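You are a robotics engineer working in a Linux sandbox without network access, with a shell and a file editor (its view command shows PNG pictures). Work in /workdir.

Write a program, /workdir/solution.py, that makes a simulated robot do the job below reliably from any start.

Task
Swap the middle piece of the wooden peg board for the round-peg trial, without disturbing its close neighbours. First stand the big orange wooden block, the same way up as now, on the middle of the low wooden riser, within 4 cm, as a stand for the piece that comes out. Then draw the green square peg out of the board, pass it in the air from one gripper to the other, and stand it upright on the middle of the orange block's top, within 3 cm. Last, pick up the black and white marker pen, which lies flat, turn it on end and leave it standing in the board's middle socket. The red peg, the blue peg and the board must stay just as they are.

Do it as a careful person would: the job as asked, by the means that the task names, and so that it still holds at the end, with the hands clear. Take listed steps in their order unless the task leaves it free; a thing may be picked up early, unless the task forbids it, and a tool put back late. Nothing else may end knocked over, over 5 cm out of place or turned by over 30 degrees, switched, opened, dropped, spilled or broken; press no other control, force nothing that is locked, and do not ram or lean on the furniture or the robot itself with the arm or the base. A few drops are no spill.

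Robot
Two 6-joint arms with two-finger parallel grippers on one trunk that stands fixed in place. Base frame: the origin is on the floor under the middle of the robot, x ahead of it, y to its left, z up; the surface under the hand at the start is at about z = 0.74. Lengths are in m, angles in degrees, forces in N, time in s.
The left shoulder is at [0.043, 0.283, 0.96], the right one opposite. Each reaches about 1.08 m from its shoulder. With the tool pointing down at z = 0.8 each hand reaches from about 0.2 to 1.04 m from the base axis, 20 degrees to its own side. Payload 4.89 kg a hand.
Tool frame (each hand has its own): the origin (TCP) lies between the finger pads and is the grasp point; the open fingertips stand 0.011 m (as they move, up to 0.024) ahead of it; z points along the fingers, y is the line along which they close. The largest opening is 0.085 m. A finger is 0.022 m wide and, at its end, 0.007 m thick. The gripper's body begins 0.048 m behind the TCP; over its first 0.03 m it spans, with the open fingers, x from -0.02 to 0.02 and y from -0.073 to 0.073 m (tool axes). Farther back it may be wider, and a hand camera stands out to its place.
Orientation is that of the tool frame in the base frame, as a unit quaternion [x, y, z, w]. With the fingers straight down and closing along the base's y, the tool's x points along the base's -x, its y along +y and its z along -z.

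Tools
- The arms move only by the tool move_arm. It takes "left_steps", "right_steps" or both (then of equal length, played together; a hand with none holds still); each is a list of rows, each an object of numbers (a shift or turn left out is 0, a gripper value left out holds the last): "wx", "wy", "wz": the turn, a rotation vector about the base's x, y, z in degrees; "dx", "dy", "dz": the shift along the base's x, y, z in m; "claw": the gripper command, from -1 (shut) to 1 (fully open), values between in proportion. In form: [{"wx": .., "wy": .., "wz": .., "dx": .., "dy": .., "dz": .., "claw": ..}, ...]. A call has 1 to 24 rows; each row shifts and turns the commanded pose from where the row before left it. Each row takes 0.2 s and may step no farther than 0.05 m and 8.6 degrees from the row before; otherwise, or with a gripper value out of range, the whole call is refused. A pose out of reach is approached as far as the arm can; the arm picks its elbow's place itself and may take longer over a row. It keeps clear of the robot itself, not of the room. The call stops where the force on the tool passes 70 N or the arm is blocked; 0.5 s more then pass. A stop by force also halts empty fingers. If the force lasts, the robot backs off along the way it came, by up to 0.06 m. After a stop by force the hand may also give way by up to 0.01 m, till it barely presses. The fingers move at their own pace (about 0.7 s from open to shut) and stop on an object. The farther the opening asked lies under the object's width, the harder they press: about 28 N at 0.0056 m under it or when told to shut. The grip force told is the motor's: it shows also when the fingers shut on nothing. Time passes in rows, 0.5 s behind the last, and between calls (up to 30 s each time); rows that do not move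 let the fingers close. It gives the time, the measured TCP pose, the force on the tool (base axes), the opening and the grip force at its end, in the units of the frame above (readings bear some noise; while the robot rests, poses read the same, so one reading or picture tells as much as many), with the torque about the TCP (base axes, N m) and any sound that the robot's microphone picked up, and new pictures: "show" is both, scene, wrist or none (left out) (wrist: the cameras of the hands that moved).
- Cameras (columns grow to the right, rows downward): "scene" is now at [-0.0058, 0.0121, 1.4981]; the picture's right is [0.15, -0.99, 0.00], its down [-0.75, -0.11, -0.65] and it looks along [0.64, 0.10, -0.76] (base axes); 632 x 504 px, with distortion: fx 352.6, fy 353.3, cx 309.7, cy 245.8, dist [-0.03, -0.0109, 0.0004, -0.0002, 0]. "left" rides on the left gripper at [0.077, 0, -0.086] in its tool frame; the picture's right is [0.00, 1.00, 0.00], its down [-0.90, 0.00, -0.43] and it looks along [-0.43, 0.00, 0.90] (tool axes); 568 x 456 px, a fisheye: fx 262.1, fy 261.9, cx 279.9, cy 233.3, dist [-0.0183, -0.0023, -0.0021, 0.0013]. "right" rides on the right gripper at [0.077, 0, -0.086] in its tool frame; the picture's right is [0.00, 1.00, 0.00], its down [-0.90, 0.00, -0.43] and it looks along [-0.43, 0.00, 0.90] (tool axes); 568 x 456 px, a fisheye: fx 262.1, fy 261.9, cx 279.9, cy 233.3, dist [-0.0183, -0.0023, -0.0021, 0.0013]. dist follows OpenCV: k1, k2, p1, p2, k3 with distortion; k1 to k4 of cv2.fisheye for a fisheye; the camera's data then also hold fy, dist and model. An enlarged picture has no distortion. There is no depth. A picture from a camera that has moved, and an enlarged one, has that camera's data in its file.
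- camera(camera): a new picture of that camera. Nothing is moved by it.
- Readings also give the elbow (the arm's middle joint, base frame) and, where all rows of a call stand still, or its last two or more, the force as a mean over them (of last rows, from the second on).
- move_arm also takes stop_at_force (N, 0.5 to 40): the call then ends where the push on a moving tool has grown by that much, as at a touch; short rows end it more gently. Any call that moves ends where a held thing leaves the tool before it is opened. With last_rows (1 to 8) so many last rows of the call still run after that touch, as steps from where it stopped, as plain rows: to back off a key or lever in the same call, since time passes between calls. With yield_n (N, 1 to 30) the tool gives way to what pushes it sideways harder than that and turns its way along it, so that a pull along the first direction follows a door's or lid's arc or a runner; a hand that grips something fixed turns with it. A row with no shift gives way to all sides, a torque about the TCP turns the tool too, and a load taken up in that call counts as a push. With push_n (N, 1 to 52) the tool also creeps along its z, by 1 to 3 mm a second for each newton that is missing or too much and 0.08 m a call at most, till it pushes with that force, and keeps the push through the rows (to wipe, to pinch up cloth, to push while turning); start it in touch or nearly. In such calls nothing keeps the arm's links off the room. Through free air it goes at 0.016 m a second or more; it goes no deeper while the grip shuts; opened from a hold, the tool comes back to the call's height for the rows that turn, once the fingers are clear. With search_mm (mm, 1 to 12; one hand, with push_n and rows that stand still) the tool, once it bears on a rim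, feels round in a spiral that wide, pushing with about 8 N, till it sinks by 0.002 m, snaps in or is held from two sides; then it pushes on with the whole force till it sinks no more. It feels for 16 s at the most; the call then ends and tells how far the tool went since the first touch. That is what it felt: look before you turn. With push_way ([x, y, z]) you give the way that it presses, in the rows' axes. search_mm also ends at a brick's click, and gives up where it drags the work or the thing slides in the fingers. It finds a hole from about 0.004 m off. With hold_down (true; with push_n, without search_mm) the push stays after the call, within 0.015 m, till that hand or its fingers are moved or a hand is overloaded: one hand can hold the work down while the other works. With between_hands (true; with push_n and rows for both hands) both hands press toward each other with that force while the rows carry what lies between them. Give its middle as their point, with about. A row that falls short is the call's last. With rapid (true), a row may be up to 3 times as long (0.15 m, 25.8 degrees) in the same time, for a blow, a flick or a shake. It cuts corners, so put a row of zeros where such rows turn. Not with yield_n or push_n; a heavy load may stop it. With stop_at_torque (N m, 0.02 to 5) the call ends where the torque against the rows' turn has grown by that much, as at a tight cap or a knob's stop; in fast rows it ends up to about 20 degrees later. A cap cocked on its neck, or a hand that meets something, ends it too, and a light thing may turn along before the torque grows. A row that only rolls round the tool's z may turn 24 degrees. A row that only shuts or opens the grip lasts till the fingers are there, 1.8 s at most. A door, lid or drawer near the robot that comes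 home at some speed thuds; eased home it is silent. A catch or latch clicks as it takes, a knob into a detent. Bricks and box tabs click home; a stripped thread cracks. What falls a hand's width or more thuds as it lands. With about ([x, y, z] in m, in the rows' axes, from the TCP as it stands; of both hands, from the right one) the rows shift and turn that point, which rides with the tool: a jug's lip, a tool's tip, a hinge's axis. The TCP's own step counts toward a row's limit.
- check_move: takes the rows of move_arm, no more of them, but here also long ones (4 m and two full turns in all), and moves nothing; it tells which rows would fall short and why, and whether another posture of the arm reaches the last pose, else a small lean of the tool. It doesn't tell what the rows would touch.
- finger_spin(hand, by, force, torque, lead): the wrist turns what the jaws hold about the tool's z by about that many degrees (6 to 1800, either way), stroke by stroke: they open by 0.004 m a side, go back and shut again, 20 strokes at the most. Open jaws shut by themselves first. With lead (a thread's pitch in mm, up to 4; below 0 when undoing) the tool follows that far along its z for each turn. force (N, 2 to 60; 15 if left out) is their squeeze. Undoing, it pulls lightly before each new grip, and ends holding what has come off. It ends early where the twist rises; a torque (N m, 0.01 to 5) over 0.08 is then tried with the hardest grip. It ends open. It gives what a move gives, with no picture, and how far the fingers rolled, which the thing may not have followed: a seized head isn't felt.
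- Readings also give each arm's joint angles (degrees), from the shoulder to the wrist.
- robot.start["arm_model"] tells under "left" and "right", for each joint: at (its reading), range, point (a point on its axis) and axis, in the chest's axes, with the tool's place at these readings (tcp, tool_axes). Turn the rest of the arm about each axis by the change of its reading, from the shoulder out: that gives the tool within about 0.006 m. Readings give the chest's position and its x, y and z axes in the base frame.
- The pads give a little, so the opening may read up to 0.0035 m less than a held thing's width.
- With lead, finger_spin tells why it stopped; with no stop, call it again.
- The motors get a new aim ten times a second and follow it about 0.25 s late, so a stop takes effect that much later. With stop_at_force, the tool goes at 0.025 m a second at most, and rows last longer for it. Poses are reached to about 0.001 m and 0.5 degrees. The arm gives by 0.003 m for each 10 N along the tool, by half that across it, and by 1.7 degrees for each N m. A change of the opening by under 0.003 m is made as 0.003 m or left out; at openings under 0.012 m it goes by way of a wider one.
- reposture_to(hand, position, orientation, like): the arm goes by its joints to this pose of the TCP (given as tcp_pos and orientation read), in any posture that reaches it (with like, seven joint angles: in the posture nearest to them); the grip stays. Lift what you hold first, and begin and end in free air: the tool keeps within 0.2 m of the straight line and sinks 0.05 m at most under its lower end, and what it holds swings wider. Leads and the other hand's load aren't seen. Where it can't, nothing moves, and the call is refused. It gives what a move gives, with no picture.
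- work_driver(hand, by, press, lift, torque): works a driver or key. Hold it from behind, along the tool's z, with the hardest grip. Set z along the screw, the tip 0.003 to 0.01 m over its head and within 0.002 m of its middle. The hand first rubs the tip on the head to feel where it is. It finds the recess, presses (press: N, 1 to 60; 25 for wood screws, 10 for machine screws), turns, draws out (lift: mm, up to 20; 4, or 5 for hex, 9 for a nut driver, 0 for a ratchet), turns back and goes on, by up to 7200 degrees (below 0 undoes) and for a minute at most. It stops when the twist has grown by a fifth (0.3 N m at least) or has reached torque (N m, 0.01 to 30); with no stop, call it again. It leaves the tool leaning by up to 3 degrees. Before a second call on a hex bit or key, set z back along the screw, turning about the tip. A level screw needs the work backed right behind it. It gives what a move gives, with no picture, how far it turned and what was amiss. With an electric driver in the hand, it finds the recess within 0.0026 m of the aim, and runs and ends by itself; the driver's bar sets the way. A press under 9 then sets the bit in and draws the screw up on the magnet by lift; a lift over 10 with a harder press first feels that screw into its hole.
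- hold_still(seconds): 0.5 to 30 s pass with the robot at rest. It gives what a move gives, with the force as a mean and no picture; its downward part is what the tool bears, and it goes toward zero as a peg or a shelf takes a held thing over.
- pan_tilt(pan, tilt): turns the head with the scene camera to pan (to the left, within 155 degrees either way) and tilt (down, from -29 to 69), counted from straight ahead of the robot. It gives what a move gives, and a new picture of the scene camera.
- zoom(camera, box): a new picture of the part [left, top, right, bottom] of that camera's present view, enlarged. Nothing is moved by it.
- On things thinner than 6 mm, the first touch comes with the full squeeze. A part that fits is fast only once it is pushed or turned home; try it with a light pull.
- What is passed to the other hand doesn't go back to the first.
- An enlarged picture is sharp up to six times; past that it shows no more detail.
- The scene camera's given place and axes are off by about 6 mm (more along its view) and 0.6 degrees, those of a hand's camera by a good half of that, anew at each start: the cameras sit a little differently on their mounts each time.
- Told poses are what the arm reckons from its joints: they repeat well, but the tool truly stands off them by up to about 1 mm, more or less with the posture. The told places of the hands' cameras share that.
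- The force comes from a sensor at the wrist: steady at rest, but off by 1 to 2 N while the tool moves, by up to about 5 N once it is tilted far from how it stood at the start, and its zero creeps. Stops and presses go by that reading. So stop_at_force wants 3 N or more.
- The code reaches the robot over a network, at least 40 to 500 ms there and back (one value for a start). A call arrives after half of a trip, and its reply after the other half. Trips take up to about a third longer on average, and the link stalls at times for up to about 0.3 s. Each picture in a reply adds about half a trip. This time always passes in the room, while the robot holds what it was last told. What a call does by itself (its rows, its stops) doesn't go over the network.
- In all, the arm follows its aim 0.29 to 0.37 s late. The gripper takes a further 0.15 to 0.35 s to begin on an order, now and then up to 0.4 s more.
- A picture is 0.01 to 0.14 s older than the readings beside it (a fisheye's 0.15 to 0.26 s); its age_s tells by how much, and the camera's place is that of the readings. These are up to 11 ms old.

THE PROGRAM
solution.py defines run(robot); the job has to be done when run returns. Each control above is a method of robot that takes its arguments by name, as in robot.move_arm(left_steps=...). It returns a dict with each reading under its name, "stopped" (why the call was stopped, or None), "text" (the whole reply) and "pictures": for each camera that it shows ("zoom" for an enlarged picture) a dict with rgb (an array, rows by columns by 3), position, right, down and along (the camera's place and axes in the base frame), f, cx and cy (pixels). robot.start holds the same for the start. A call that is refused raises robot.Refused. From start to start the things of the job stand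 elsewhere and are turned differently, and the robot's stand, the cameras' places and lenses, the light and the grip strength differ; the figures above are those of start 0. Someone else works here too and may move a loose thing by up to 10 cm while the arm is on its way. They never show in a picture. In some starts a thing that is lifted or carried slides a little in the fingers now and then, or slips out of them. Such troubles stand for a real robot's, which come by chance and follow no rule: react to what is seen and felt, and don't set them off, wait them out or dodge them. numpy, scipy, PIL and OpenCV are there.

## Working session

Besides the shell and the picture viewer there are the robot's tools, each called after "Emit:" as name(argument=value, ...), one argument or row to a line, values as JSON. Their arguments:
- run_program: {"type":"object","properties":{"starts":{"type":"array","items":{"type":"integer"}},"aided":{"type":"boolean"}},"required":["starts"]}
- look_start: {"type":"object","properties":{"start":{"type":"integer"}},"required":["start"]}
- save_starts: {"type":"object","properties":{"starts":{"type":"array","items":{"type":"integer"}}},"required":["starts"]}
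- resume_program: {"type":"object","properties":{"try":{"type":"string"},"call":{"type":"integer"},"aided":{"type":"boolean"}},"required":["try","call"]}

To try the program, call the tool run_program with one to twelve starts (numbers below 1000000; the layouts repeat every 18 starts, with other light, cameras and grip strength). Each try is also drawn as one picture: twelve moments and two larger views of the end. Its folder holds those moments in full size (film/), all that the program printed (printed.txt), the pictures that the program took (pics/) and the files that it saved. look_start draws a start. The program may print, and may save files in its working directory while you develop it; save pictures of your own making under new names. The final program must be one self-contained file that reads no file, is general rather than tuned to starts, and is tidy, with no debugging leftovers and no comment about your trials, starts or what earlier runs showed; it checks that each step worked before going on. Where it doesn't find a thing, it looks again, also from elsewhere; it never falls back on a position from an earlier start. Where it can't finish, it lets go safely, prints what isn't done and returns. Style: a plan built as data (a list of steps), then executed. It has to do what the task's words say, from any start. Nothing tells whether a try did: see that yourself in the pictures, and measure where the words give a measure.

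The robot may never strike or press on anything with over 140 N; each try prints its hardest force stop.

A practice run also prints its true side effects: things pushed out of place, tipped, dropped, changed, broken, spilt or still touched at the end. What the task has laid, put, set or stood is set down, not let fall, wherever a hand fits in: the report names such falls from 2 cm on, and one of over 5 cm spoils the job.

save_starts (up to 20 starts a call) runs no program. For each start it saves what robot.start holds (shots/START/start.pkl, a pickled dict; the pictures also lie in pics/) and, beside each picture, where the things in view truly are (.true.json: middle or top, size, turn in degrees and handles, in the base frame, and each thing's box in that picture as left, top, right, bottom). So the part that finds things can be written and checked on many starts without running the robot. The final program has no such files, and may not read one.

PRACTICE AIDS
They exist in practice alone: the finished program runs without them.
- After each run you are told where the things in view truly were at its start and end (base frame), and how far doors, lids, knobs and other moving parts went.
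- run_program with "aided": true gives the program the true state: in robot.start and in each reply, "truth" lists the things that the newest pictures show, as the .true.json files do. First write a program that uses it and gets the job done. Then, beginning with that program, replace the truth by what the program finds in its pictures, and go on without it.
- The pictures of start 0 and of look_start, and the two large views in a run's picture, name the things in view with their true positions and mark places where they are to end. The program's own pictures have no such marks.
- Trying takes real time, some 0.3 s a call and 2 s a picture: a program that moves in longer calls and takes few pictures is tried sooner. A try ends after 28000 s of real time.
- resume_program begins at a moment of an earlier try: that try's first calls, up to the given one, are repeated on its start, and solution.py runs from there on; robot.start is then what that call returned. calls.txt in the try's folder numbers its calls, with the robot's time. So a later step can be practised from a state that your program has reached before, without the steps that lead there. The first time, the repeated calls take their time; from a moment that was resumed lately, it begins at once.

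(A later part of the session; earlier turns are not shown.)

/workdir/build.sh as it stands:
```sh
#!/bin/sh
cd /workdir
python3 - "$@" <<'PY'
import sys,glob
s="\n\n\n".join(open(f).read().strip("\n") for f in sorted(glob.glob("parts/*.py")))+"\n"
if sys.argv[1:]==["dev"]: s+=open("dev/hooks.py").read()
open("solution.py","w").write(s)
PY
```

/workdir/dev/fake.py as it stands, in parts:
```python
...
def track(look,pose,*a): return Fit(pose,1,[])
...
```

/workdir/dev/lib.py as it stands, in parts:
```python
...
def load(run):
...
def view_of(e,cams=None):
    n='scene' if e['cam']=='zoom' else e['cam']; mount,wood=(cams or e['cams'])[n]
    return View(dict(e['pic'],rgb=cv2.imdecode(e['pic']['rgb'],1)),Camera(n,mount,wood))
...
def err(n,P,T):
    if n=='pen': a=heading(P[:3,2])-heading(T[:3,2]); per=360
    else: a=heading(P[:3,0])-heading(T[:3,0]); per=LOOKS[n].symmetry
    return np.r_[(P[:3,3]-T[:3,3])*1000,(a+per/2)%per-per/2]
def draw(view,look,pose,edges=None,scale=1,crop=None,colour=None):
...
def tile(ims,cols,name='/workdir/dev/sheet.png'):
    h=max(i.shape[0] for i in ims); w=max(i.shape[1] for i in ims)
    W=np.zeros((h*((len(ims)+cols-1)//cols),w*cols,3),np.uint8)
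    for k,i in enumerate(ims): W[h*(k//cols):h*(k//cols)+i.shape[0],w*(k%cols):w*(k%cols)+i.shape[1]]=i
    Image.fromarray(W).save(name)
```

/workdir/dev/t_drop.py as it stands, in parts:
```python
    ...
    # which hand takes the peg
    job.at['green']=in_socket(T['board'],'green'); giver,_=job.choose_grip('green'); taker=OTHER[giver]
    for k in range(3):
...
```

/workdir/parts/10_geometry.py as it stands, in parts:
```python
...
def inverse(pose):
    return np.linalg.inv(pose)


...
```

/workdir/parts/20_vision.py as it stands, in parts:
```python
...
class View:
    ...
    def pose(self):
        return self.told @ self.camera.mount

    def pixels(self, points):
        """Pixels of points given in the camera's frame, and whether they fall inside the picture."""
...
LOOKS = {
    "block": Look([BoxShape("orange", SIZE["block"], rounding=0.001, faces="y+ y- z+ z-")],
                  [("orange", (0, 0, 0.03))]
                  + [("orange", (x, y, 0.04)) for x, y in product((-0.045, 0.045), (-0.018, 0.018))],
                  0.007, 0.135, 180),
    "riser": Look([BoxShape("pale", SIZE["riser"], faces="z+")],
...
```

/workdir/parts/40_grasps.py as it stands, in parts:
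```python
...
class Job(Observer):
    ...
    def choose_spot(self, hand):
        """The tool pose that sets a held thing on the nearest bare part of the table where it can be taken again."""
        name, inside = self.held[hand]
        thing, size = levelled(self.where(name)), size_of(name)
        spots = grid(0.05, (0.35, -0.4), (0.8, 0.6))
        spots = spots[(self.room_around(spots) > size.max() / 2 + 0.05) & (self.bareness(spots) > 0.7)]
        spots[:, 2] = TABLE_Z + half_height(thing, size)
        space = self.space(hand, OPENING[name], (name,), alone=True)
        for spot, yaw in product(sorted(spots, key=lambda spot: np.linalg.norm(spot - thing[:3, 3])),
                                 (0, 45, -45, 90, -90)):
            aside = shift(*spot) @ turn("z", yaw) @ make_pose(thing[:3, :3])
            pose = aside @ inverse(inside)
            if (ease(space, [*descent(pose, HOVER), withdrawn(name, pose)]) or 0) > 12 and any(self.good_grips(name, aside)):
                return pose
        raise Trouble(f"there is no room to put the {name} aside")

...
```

View /workdir/dev/sheet.png

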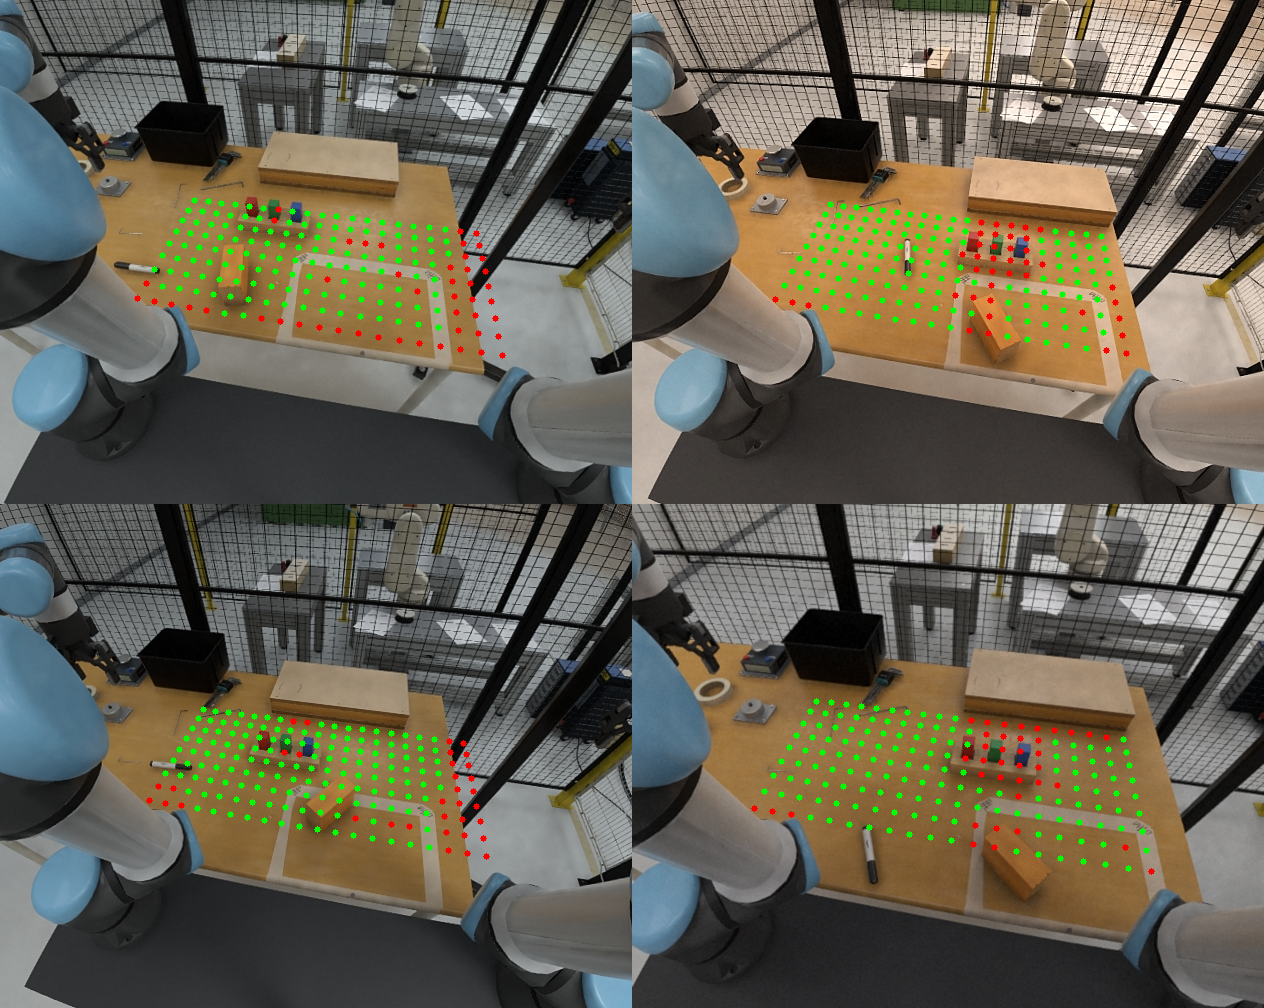

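```bash
cd /workdir && sed -i 's/self.bareness(spots) > 0.7)/self.bareness(spots) > 0.85)/' parts/40_grasps.py && sed -i "s/giver,_=job.choose_grip('green')/giver=job.choose_grip('green').hand/" dev/t_drop.py && time python3 dev/t_drop.py 0 1 2 3 4 5 6 7 8 | cut -c1-170
```

```text
0 peg on table right [0.57 0.01 0.76] rel board [-0.06  0.07 -0.01] hd -77
     aside pen left None [ 0.41 -0.01  0.77 68.88  0.   20.  ] -> [ 0.34  0.07  0.77 68.88  0.   20.  ] 0.1
1 peg on riser right [ 0.93 -0.13  0.83] rel board [0.08 0.33 0.07] hd -13
     aside green right right [ 0.49  0.04  0.77 38.13  0.    0.  ] -> [ 0.45  0.1   0.77 38.13  0.   -0.  ] 0.1
1 peg on riser right [ 0.94 -0.25  0.83] rel board [0.2  0.34 0.07] hd -1
2 peg on riser right [ 0.91 -0.32  0.83] rel board [0.22 0.32 0.07] hd 176
2 peg on riser right [ 0.99 -0.17  0.83] rel board [0.07 0.4  0.07] hd 172
     aside green left left [   0.85   -0.05    0.84 -127.54    0.    -50.  ] -> [   0.65   -0.05    0.77 -127.54    0.    -50.  ] 0.0
     aside green left left [   0.89    0.16    0.84 -156.49    0.    -10.  ] -> [   0.71    0.36    0.77 -156.49    0.    -10.  ] 0.0
     aside pen right None [  0.48   0.2    0.77 -78.06   0.    10.  ] -> [  0.39   0.23   0.77 -78.06   0.    10.  ] 0.1
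4 peg on table right [ 0.66 -0.06  0.76] rel board [ 0.04  0.08 -0.01] hd 77
     aside green right right [ 0.95 -0.24  0.84 47.64  0.   30.  ] -> [ 0.63 -0.27  0.77 47.64  0.   30.  ] 0.0
     aside pen left None [  0.64   0.12   0.77  98.36   0.   -50.  ] -> [  0.64   0.26   0.77  98.36   0.   -50.  ] 0.1
5 peg on riser right [ 0.85 -0.07  0.83] rel board [0.07 0.36 0.07] hd 14
     aside green right right [ 0.86 -0.21  0.84 51.46  0.   20.  ] -> [ 0.58 -0.23  0.77 51.46  0.   20.  ] 0.0
6 peg on riser right [ 1.06 -0.12  0.83] rel board [0.09 0.43 0.07] hd -70
6 peg on table right [ 0.71 -0.05  0.76] rel board [ 0.02  0.08 -0.01] hd 95
     aside green left right [  0.95   0.03   0.84 -42.25   0.    30.  ] -> [  0.73   0.17   0.77 -42.25   0.    30.  ] 0.1
6 peg on table right [ 0.55 -0.01  0.76] rel board [-0.02 -0.08 -0.01] hd -91
7 peg on riser left [1.   0.13 0.83] rel board [0.05 0.32 0.07] hd 77
7 peg on riser left [1.09 0.1  0.83] rel board [0.08 0.41 0.07] hd -174
     aside green right left [ 0.88 -0.03  0.84 58.55  0.   20.  ] -> [ 0.74 -0.12  0.77 58.55  0.   20.  ] 0.1
     aside green left left [   1.03    0.22    0.84 -144.19    0.    -40.  ] -> [   0.75    0.45    0.77 -144.19    0.    -40.  ] 0.1
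[(('peg on riser', 0), 8), (('peg on riser', 1), 12), (('peg on riser', 2), 7), (('peg on table', 0), 4), (('peg on table', 1), 22), (('peg on table', 2), 1), (('pen in s
real	1m38.286s
user	1m38.297s
sys	0m0.131s
```

```bash
cd /workdir && python3 dev/fake.py 0 3 8 | cut -c1-260 && ./build.sh dev && python3 -c "import ast;ast.parse(open('solution.py').read())"
```

```text
== 0 The job is done.
    g:bR [-52.  -0.] sl29 1s | p:bR [-70.  -0.] sl51 0s | g:gR [-90. -12.] sl50 1s | m:rR [ 20. -12.] sl35 [0.56 0.2 ] 0s | p:gL [-50.  65.] sl52 0s | g:pL [-84. -45.] sl32 1s | p:pL [-90.  45.] sl36 hid False clr 0.022 0s calls 96 clock 138 cpu 4.4
== 3 The job is done.
    g:bL [-37.  18.] sl34 1s | p:bL [-20.  18.] sl39 0s | g:gR [-90. -12.] sl48 1s | m:rR [  0. -12.] sl68 [ 0.64 -0.08] 0s | p:gL [-20.  65.] sl59 0s | g:pL [-87. -45.] sl28 1s | p:pL [-90.  45.] sl34 hid False clr 0.022 0s calls 95 clock 136 cpu 3.2
== 8 The job is done.
    g:bL [ 13. -36.] sl50 1s | p:bL [140. -36.] sl23 0s | g:gR [-90. -12.] sl31 1s | m:rR [  0. -12.] sl73 [0.56 0.  ] 0s | p:gL [-30.  65.] sl50 0s | g:pL [ 90. -45.] sl48 1s | p:pL [90. 45.] sl33 hid False clr 0.022 0s calls 98 clock 138 cpu 4.0
```

Emit:
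run_program(
  starts=[8,9,10,11,12,13],
  aided=true,
)

```text
start 8: the program ran to its end; ended at 922 s after 479 calls; force stops 0; side effects: none; picture: runs/008_start8/film.png
truly, at the start (base frame, m): wooden block middle [0.439, 0.293, 0.786], turned 13.0 degrees; wooden riser top [0.996, 0.101, 0.813], turned -90.0 degrees; green square peg middle [0.68, 0.24, 0.794], turned -90.0 degrees; marker pen middle [0.441, 0.595, 0.749], turned 90.0 degrees; middle peg socket top [0.68, 0.24, 0.752], turned -90.0 degrees; red square peg middle [0.68, 0.31, 0.794], turned -90.0 degrees; blue square peg middle [0.68, 0.17, 0.794], turned -90.0 degrees; thin hex key middle [0.575, 0.69, 0.741], turned 97.0 degrees; dark hex key middle [0.766, 0.603, 0.741], turned 15.0 degrees; peg board middle [0.68, 0.24, 0.761], turned -90.0 degrees; loose 5 mm hex key middle [0.825, 0.471, 0.742], turned -65.0 degrees
truly, at the end (base frame, m): wooden block middle [0.989, 0.103, 0.859], turned -50.0 degrees; wooden riser top [0.996, 0.101, 0.813], turned -90.0 degrees; green square peg middle [0.987, 0.106, 0.948], turned -30.0 degrees; marker pen middle [0.679, 0.24, 0.819], turned -76.0 degrees; middle peg socket top [0.68, 0.241, 0.752], turned -90.0 degrees; red square peg middle [0.68, 0.31, 0.794], turned -90.0 degrees; blue square peg middle [0.68, 0.17, 0.794], turned -90.0 degrees; thin hex key middle [0.575, 0.69, 0.741], turned 97.0 degrees

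start 9: the program ran to its end; ended at 394 s after 216 calls; force stops 0; side effects: none; picture: runs/008_start9/film.png
truly, at the start (base frame, m): wooden block middle [0.465, -0.16, 0.786], turned -102.0 degrees; wooden riser top [0.874, -0.288, 0.813], turned -90.0 degrees; green square peg middle [0.558, -0.15, 0.794], turned -90.0 degrees; marker pen middle [0.448, 0.261, 0.749], turned -128.0 degrees; middle peg socket top [0.558, -0.15, 0.752], turned -90.0 degrees; red square peg middle [0.558, -0.08, 0.794], turned -90.0 degrees; blue square peg middle [0.558, -0.22, 0.794], turned -90.0 degrees; peg board middle [0.558, -0.15, 0.761], turned -90.0 degrees
truly, at the end (base frame, m): wooden block middle [0.874, -0.286, 0.859], turned -120.0 degrees; wooden riser top [0.874, -0.288, 0.813], turned -90.0 degrees; green square peg middle [0.874, -0.286, 0.948], turned -139.0 degrees; marker pen middle [0.558, -0.15, 0.819], turned -85.0 degrees; middle peg socket top [0.558, -0.15, 0.752], turned -90.0 degrees; red square peg middle [0.558, -0.08, 0.794], turned -90.0 degrees; blue square peg middle [0.558, -0.22, 0.794], turned -90.0 degrees; thin hex key middle [0.525, 0.49, 0.741], turned 97.0 degrees; wooden cube middle [0.61, 0.81, 0.765], turned -78.0 degrees
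truly, parts that move: socket screw turns from 0 (shut) to 270 (open) degrees: 0 at the start, 0 to 0 on the way, 0 at the end

start 10: the program ran to its end; ended at 299 s after 175 calls; force stops 0; side effects: none; picture: runs/008_start10/film.png
truly, at the start (base frame, m): wooden block middle [0.384, -0.201, 0.786], turned -87.0 degrees; wooden riser top [0.946, -0.247, 0.813], turned -90.0 degrees; green square peg middle [0.63, -0.109, 0.794], turned -90.0 degrees; marker pen middle [0.348, 0.295, 0.749], turned 70.0 degrees; middle peg socket top [0.63, -0.109, 0.752], turned -90.0 degrees; red square peg middle [0.63, -0.039, 0.794], turned -90.0 degrees; blue square peg middle [0.63, -0.179, 0.794], turned -90.0 degrees; peg board middle [0.63, -0.109, 0.761], turned -90.0 degrees
truly, at the end (base frame, m): wooden block middle [0.951, -0.249, 0.859], turned -30.0 degrees; wooden riser top [0.946, -0.247, 0.813], turned -90.0 degrees; green square peg middle [0.953, -0.251, 0.948], turned 170.0 degrees; marker pen middle [0.629, -0.109, 0.819], turned -86.0 degrees; middle peg socket top [0.63, -0.109, 0.752], turned -90.0 degrees; red square peg middle [0.63, -0.039, 0.794], turned -90.0 degrees; blue square peg middle [0.63, -0.179, 0.794], turned -90.0 degrees; thin hex key middle [0.525, 0.59, 0.741], turned 97.0 degrees

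start 11: the program ran to its end; ended at 293 s after 174 calls; force stops 0; side effects: none; picture: runs/008_start11/film.png
truly, at the start (base frame, m): wooden block middle [0.382, -0.145, 0.786], turned -55.0 degrees; wooden riser top [0.896, -0.22, 0.813], turned -90.0 degrees; green square peg middle [0.58, -0.082, 0.794], turned -90.0 degrees; marker pen middle [0.291, 0.241, 0.749], turned 177.0 degrees; middle peg socket top [0.58, -0.082, 0.752], turned -90.0 degrees; red square peg middle [0.58, -0.012, 0.794], turned -90.0 degrees; blue square peg middle [0.58, -0.152, 0.794], turned -90.0 degrees; peg board middle [0.58, -0.082, 0.761], turned -90.0 degrees; loose 5 mm hex key middle [0.725, 0.221, 0.742], turned -65.0 degrees; dark hex key middle [0.666, 0.353, 0.741], turned 15.0 degrees; 4 mm hex key middle [0.828, 0.243, 0.749], turned -101.0 degrees; 6 mm hex key middle [0.832, 0.244, 0.749], turned -101.0 degrees; 7 mm hex key middle [0.835, 0.251, 0.746], turned -101.0 degrees
truly, at the end (base frame, m): wooden block middle [0.899, -0.219, 0.859], turned -31.0 degrees; wooden riser top [0.896, -0.22, 0.813], turned -90.0 degrees; green square peg middle [0.9, -0.219, 0.948], turned 160.0 degrees; marker pen middle [0.58, -0.081, 0.819], turned -94.0 degrees; middle peg socket top [0.58, -0.082, 0.752], turned -90.0 degrees; red square peg middle [0.58, -0.012, 0.794], turned -90.0 degrees; blue square peg middle [0.58, -0.152, 0.794], turned -90.0 degrees; thin hex key middle [0.475, 0.44, 0.741], turned 97.0 degrees; wooden cube middle [0.56, 0.76, 0.765], turned -78.0 degrees
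truly, parts that move: socket screw turns from 0 (shut) to 270 (open) degrees: 0 at the start, 0 to 0 on the way, 0 at the end

start 12: the program ran to its end; ended at 339 s after 177 calls; force stops 0; side effects: none; picture: runs/008_start12/film.png
truly, at the start (base frame, m): wooden block middle [0.389, 0.275, 0.786], turned 13.0 degrees; wooden riser top [0.946, 0.083, 0.813], turned -90.0 degrees; green square peg middle [0.63, 0.222, 0.794], turned -90.0 degrees; marker pen middle [0.501, 0.393, 0.749], turned -126.0 degrees; middle peg socket top [0.63, 0.222, 0.752], turned -90.0 degrees; red square peg middle [0.63, 0.292, 0.794], turned -90.0 degrees; blue square peg middle [0.63, 0.152, 0.794], turned -90.0 degrees; thin hex key middle [0.525, 0.69, 0.741], turned 97.0 degrees; dark hex key middle [0.716, 0.603, 0.741], turned 15.0 degrees; loose 5 mm hex key middle [0.775, 0.471, 0.742], turned -65.0 degrees
truly, at the end (base frame, m): wooden block middle [0.946, 0.084, 0.859], turned 130.0 degrees; wooden riser top [0.946, 0.083, 0.813], turned -90.0 degrees; green square peg middle [0.948, 0.084, 0.948], turned -40.0 degrees; marker pen middle [0.629, 0.222, 0.819], turned -84.0 degrees; middle peg socket top [0.63, 0.222, 0.752], turned -90.0 degrees; red square peg middle [0.63, 0.292, 0.794], turned -90.0 degrees; blue square peg middle [0.63, 0.152, 0.794], turned -90.0 degrees

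start 13: the program ran to its end; ended at 860 s after 528 calls; force stops 0; side effects: peg tipped; picture: runs/008_start13/film.png
truly, at the start (base frame, m): wooden block middle [0.345, -0.042, 0.786], turned 94.0 degrees; wooden riser top [0.996, -0.096, 0.813], turned -90.0 degrees; green square peg middle [0.68, 0.042, 0.794], turned -90.0 degrees; marker pen middle [0.556, 0.454, 0.749], turned 12.0 degrees; middle peg socket top [0.68, 0.042, 0.752], turned -90.0 degrees; red square peg middle [0.68, 0.112, 0.794], turned -90.0 degrees; blue square peg middle [0.68, -0.028, 0.794], turned -90.0 degrees; peg board middle [0.68, 0.042, 0.761], turned -90.0 degrees; dark hex key middle [0.766, 0.453, 0.741], turned 15.0 degrees; thin hex key middle [0.575, 0.54, 0.741], turned 97.0 degrees; loose 5 mm hex key middle [0.825, 0.321, 0.742], turned -65.0 degrees
truly, at the end (base frame, m): wooden block middle [1.02, -0.099, 0.859], turned 170.0 degrees; wooden riser top [0.996, -0.096, 0.813], turned -90.0 degrees; green square peg middle [1.018, -0.1, 0.948], turned -46.0 degrees; marker pen middle [0.678, 0.042, 0.819], turned -85.0 degrees; middle peg socket top [0.68, 0.042, 0.752], turned -90.0 degrees; red square peg middle [0.68, 0.112, 0.794], turned -90.0 degrees; blue square peg middle [0.68, -0.028, 0.794], turned -90.0 degrees; thin hex key middle [0.575, 0.54, 0.741], turned 97.0 degrees
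```

```bash
cd /workdir; cat > dev/ev.sh <<'EOF'
#!/bin/sh
# events only
for d in "$@"; do echo "=== $d"; grep -v '^\s*$' runs/$d/printed.txt | grep -E 'TRUE|^[a-zA-Z]|False m|left the tool|CHECK|Trace|Error' | grep -v 'left the tool' | cut -c1-150; done
EOF
chmod +x dev/ev.sh; dev/ev.sh 008_start8 008_start9 008_start10 008_start11 008_start12 008_start13
```

```text
=== 008_start8
 140.4   TRUE SLIDE block in left [-22.  -0.  32.] -> [-92.  47.  92.] tilt 0 z 0.786 put/carry
stand the block on the middle of the riser: the block slipped out of the left hand
 376.8   TRUE SLIDE pen in left [-3. -2. 21.] -> [-58.  17.  33.] tilt 0 z 0.749 put/carry
stand the pen in the middle socket: the pen slipped out of the left hand
take the hands clear and check the result: the block does not stand at its place
pick up the orange block: there is no way to take the block
pick up the orange block: the block is not where it was
pick up the orange block: there is no way to take the block
pick up the orange block: there is no way to take the block
 847.9   TRUE MOVE green [0.99  0.109 0.948] -> [0.99  0.109 0.978] tilt 0 pick
 859.9   TRUE MOVE green [0.99  0.109 0.978] -> [1.006 0.092 0.979] tilt 0 put/carry
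 868.7   TRUE SLIDE block in left [14. -1. 46.] -> [19. -0. 49.] tilt 2 z 0.885 put
 868.7   TRUE MOVE green [1.006 0.092 0.979] -> [0.993 0.105 0.974] tilt 2 put
 877.3   TRUE SLIDE block in left [19. -0. 49.] -> [24. -0. 52.] tilt 1 z 0.887 put
 877.3   TRUE MOVE green [0.993 0.105 0.974] -> [0.991 0.106 0.976] tilt 1 put
 886.0   TRUE MOVE green [0.991 0.106 0.976] -> [0.988 0.107 0.982] tilt 1 put
 893.7   TRUE MOVE green [0.988 0.107 0.982] -> [0.987 0.107 0.962] tilt 1 put
 896.9   TRUE MOVE green [0.987 0.107 0.962] -> [0.987 0.107 0.951] tilt 1 put
 902.4   TRUE MOVE green [0.987 0.107 0.951] -> [0.987 0.106 0.948] tilt 0 put
The job is done.
=== 008_start9
stand the peg on the middle of the block: the green does not stand at its place
The job is done.
=== 008_start10
The job is done.
=== 008_start11
The job is done.
=== 008_start12
The job is done.
=== 008_start13
  99.2   TRUE MOVE block [ 0.345 -0.042  0.786] -> [ 0.375 -0.097  0.786] tilt 0 pick/aim
 100.3 still_there block False m 0.12
draw the green peg out of the board: the green slipped out of the left hand
 223.9   TRUE SLIDE green in left [-20.  -1.  32.] -> [-32.  -1. 110.] tilt 0 z 0.783 hand_over
pass the peg to the other gripper: the green slipped out of the left hand
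 261.9   TRUE SLIDE green in left [-7.  0. 37.] -> [ 13. -15. 121.] tilt 90 z 0.755 hand_over
pass the peg to the other gripper: the green slipped out of the left hand
take the hands clear and check the result: the block does not stand at its place
pick up the orange block: there is no way to take the block
pick up the orange block: there is no way to take the block
pick up the orange block: there is no way to take the block
 677.1   TRUE MOVE green [ 0.997 -0.096  0.948] -> [ 0.998 -0.097  0.978] tilt 180 pick
 683.3   TRUE SLIDE block in right [15.  1. 44.] -> [ 98.   1. 130.] tilt 0 z 0.859 put/carry
 683.3   TRUE MOVE green [ 0.998 -0.097  0.978] -> [ 0.996 -0.097  0.948] tilt 180 put/carry
stand the block on the middle of the riser: the block slipped out of the right hand
pick up the orange block: the block is not where it was
 824.2   TRUE MOVE green [ 0.996 -0.097  0.948] -> [ 0.997 -0.098  0.978] tilt 180 pick
 833.6   TRUE MOVE green [ 0.997 -0.098  0.978] -> [ 1.018 -0.099  0.979] tilt 180 put/carry
 839.7   TRUE MOVE green [ 1.018 -0.099  0.979] -> [ 1.018 -0.099  0.956] tilt 180 put
 842.7   TRUE MOVE green [ 1.018 -0.099  0.956] -> [ 1.018 -0.099  0.948] tilt 180 put
The job is done.
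```

```bash
cd /workdir && grep -v '^\s*$' runs/008_start13/printed.txt | sed -n '14,62p' | cut -c1-160; echo; grep -v '^\s*$' runs/008_start9/printed.txt | grep -B4 -A4 'does not stand' | cut -c1-160;  grep -v '^\s*$' runs/008_start8/printed.txt | grep -B4 -A4 'does not stand' | cut -c1-160
```

```text
 114.8 still_there block True m 0.79
 120.9 grasp right block True 0.0548
 124.2 check_grip right block slid 2.4 lean 0.5 err [ 0.2 -1.3 -2.5] true tilt 0 m 0.72
 124.2 choose_place block [ 0.998 -0.096  0.9    9.564 -0.711 35.968]
 131.3 check_grip right block slid 0.0 lean 0.4 err [ 0.9 -0.5 -2.9] true tilt 0 m 0.05
 138.1 check_grip right block slid 0.0 lean 0.3 err [ 1.5  0.1 -2.6] true tilt 1 m 0.24
 146.3   stopped: put stopped in row 14 (right hand): the force on the tool changed by as much as was asked; the
 153.2 spot block True err [-0.7 -1.3  0.3] true tilt 0 m 0.99
 161.4 spot green True err [0.1 0.3 0.6] true tilt 0 m 0.75/0.80/1.00
 161.4 choose_grip green left [  0.68    0.042   0.833  88.243   0.    -11.995] False
 171.2 spot green True err [-0.7 -0.   0.5] true tilt 0 m 0.67/0.34/1.00
 175.6 still_there green True m 0.89
 181.7 grasp left green True 0.0299
 183.9   stopped: pick stopped in row 9 (left hand): the held thing left the tool; the commanded pose is now the 
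draw the green peg out of the board: the green slipped out of the left hand
 194.2 spot green True err [-0.   0.5  0.6] true tilt 0 m 0.75/0.80/1.00
 194.2 choose_grip green left [  0.68    0.042   0.833  88.506   0.    -31.995] False
 204.4 spot green True err [-1.   0.4  0.5] true tilt 0 m 0.67/0.28/1.00
 208.8 still_there green True m 1.00
 214.2 grasp left green True 0.0299
 218.1 check_grip left green slid 0.7 lean 0.8 err [ 0.1 -0.4  0.7] true tilt 0 m 0.78
 218.1 choose_meeting left [  0.521   0.12    0.893  69.897   0.851 -31.049]
 223.9   stopped: hand_over stopped in row 16 (left hand): the held thing left the tool; the commanded pose is now the
 223.9   TRUE SLIDE green in left [-20.  -1.  32.] -> [-32.  -1. 110.] tilt 0 z 0.783 hand_over
pass the peg to the other gripper: the green slipped out of the left hand
 233.6 spot green True err [-0.3 -0.4  0.5] true tilt 0 m 1.00/0.79
 233.6 choose_grip green left [   0.51     0.093    0.821 -106.906    0.009  -11.998] False
 243.8 spot green True err [-0.6 -0.7  0.4] true tilt 0 m 1.00/0.53
 247.9 still_there green True m 1.00
 253.7 grasp left green True 0.0299
 256.9 check_grip left green slid 0.2 lean 0.1 err [-0.3 -0.7  0.3] true tilt 0 m 0.68
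 256.9 choose_meeting left [  0.64    0.28    0.893  10.201   0.43  -12.062]
 261.9   stopped: hand_over stopped in row 11 (left hand): the held thing left the tool; the commanded pose is now the
 261.9   TRUE SLIDE green in left [-7.  0. 37.] -> [ 13. -15. 121.] tilt 90 z 0.755 hand_over
pass the peg to the other gripper: the green slipped out of the left hand
 271.6 spot green True err [ 0.7  1.2 -0.1] true tilt 90 m 0.58/1.00
 271.6 choose_grip green right [  0.547   0.178   0.766 -69.929   0.    -45.   ] False
 281.2 spot green True err [ 0.5 -0.9 -0.2] true tilt 90 m 0.58/1.00
 285.4 still_there green True m 1.00
 291.6 grasp right green True 0.0299
 295.0 check_grip right green slid 1.7 lean 90.1 err [-0.1 -0.1 -1.4] true tilt 90 m 0.77
 295.0 choose_meeting right [ 0.353  0.029  0.883 59.728 -0.044 45.059]
 306.2 check_grip right green slid 3.1 lean 0.5 err [-0.8 -1.   0.4] true tilt 180 m 0.89
 316.4 check_grip right green slid 0.5 lean 0.4 err [-0.3 -1.   0.4] true tilt 180 m 0.81
 326.0 grasp left green True 0.0299
 335.5 check_grip left green slid 3.2 lean 0.3 err [-0.2 -1.  -2.9] true tilt 180 m 0.65
 335.5 spot block False err [-0.7 -1.3  0.3] true tilt 0 m 0.46
 335.5 choose_place green [  0.989  -0.092   0.939 -30.039  -0.15   64.769]
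 347.1 check_grip left green slid 3.7 lean 0.9 err [-0.2 -0.4  1.7] true tilt 180 m 0.55

 222.1 choose_place green [ 0.865 -0.29   0.936 19.145  0.353 64.35 ]
 234.1 check_grip right green slid 2.4 lean 0.8 err [ 1.   0.7 -1.2] true tilt 1 m 0.60
 242.6   stopped: put stopped in row 12 (right hand): the force on the tool changed by as much as was asked; the
 249.7 spot green True err [ 35.5   7.3 -27.2] true tilt 0 m 0.87/1.00
stand the peg on the middle of the block: the green does not stand at its place
 260.1 spot green True err [0.9 1.9 0.3] true tilt 0 m 1.00/0.69
 260.1 choose_grip green right [  0.874  -0.284   0.987 105.428  -0.002 -22.005] False
 269.0 spot green True err [0.  0.2 0.2] true tilt 0 m 1.00/0.60
 273.8 spot green True err [0.  0.3 0.2] true tilt 0 m 1.00/0.60
 449.1   stopped: put stopped in row 11 (left hand): the force on the tool changed by as much as was asked; the 
       in socket [0.6802 0.2399 0.8193] lean 0.9 m 0.77/0.37
 465.7 spot block False err [-4.1  1.4  0.3] true tilt 0 m 0.55
 518.2 spot block True err [119.4  15.8 -72.5] true tilt 0 m 0.31/0.41/0.48
take the hands clear and check the result: the block does not stand at its place
 572.4 spot block True err [119.   15.5 -72.5] true tilt 0 m 0.31/0.45/0.46
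pick up the orange block: there is no way to take the block
 625.7 spot block True err [4.5 2.  0.3] true tilt 0 m 0.31/0.39/0.50
 625.7 choose_grip block left [  0.998   0.11    0.902 -10.539   0.004  44.   ] False
```

```bash
cd /workdir && cat > dev/t6.py <<'PY'
exec(open('/workdir/dev/lib.py').read())
L=load('008_start13'); ims=[]
for e in L:
    if 262<e['clock']<345 and 'green' in e['R'] and e['cam']!='scene':
        v=view_of(e); c=np.array(e['R']['green']['centre']); p=(inverse(v.pose())@[*c,1])[:3]; uv,seen=v.pixels(p)
        if not seen: continue
        r=0.06*v.lens['f']/np.linalg.norm(p); n=300
        M=np.array([[n/2/r,0,n/2-uv[0]*n/2/r],[0,n/2/r,n/2-uv[1]*n/2/r]]); ims.append(cv2.warpAffine(v.lens['rgb'],M,(n,n),flags=cv2.INTER_CUBIC)); print(e['clock'],e['tag'],e['cam'],e['R']['green']['tilt'])
tile(ims[:12],4)
PY
python3 dev/t6.py
```

```text
281.2 pick/aim right 90
285.4 pick/aim/still_there right 90
295.0 pick/check_grip right 90
295.0 pick/check_grip zoom 90
306.2 hand_over/check_grip right 180
306.2 hand_over/check_grip zoom 180
316.4 hand_over/check_grip right 180
316.4 hand_over/check_grip left 180
316.4 hand_over/check_grip zoom 180
335.5 hand_over/check_grip left 180
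335.5 hand_over/check_grip zoom 180
```

View /workdir/dev/sheet.png

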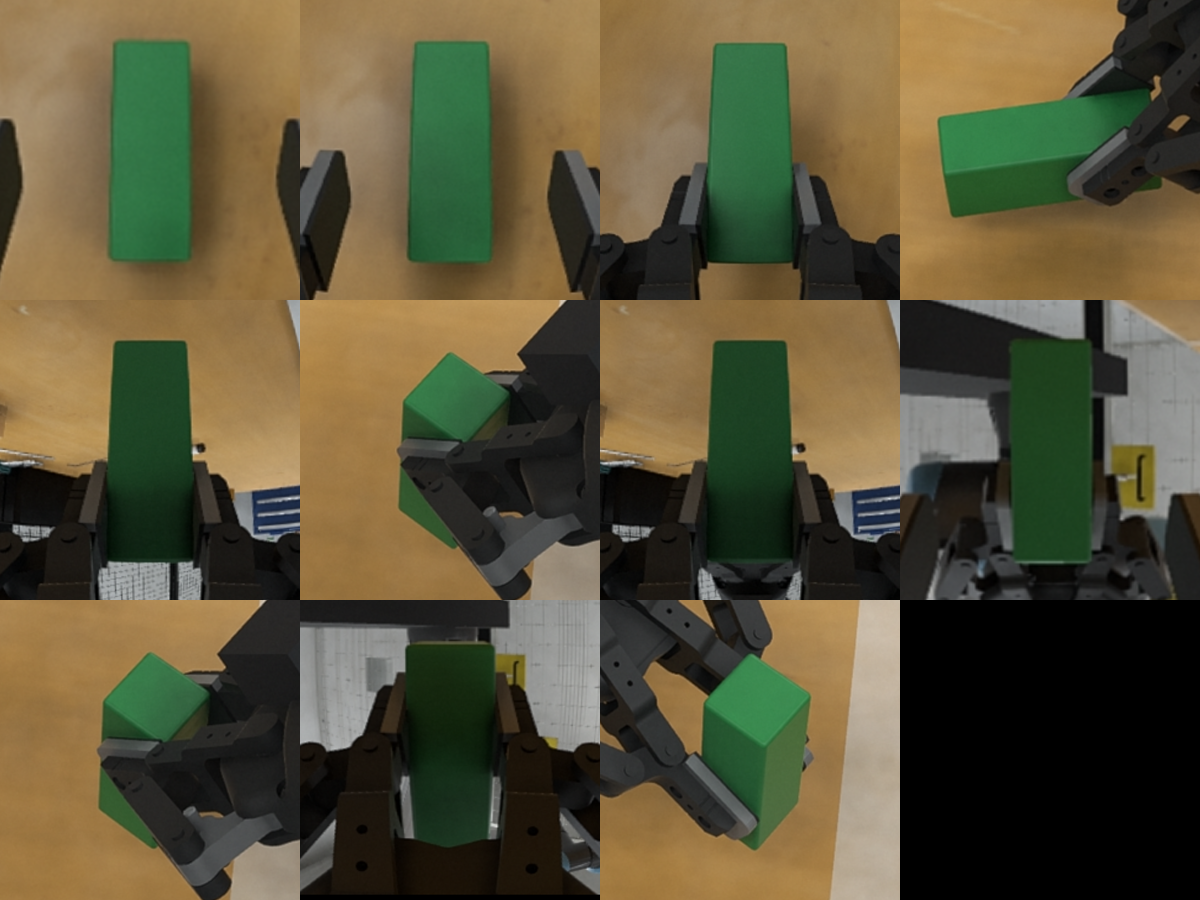

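```bash
cd /workdir && cat > dev/t7.py <<'PY'
exec(open('/workdir/dev/lib.py').read())
ims=[]
for run,ts in (('008_start13',(131.3,335.5)),('008_start8',(465.7,)),('008_start9',(249.7,))):
  L=load(run)
  for t in ts:
    es=[e for e in L if abs(e['clock']-t)<0.2]
    if t==335.5: es=es[-1:]
    for e in es:
        v=view_of(e); n='green' if run[-1]=='9' else 'block'; P=e['T'][n]; print(run,e['clock'],e['tag'],e['cam'],v.camera.wood.round(2))
        f=track(LOOKS[n],P,v,0.002); print('   ',round(f.match,2),err(n,f.pose,P).round(1))
        ims+=[draw(v,LOOKS[n],P,f.edges[0],crop=280),draw(v,LOOKS[n],P,None,crop=280,colour=LOOKS[n].shapes[0].colour)]
tile(ims[:12],4)
PY
python3 dev/t7.py
```

```text
008_start13 131.3 put/carry/check_grip right [0.21 0.44 4.71]
    0.17 [-1.3  1.3 -2.1 -0.5]
008_start13 131.3 put/carry/check_grip zoom [0.24 0.5  4.93]
    0.03 [ 1.8  1.9 -0.5 -0.2]
008_start13 335.5 put zoom [0.24 0.5  4.93]
    1.0 [ 2.7 -0.9  0.4 -0.5]
008_start8 465.7 finish/confirm zoom [0.23 0.5  4.77]
    0.55 [-0.3  1.1 -0.7 -0.2]
008_start9 249.7 put right [0.27 0.52 4.76]
    0.74 [-9.9  0.5 -0.8 18.7]
008_start9 249.7 put/confirm zoom [0.28 0.54 4.74]
    0.87 [ 0.6  0.7 -0.2 -4. ]
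```

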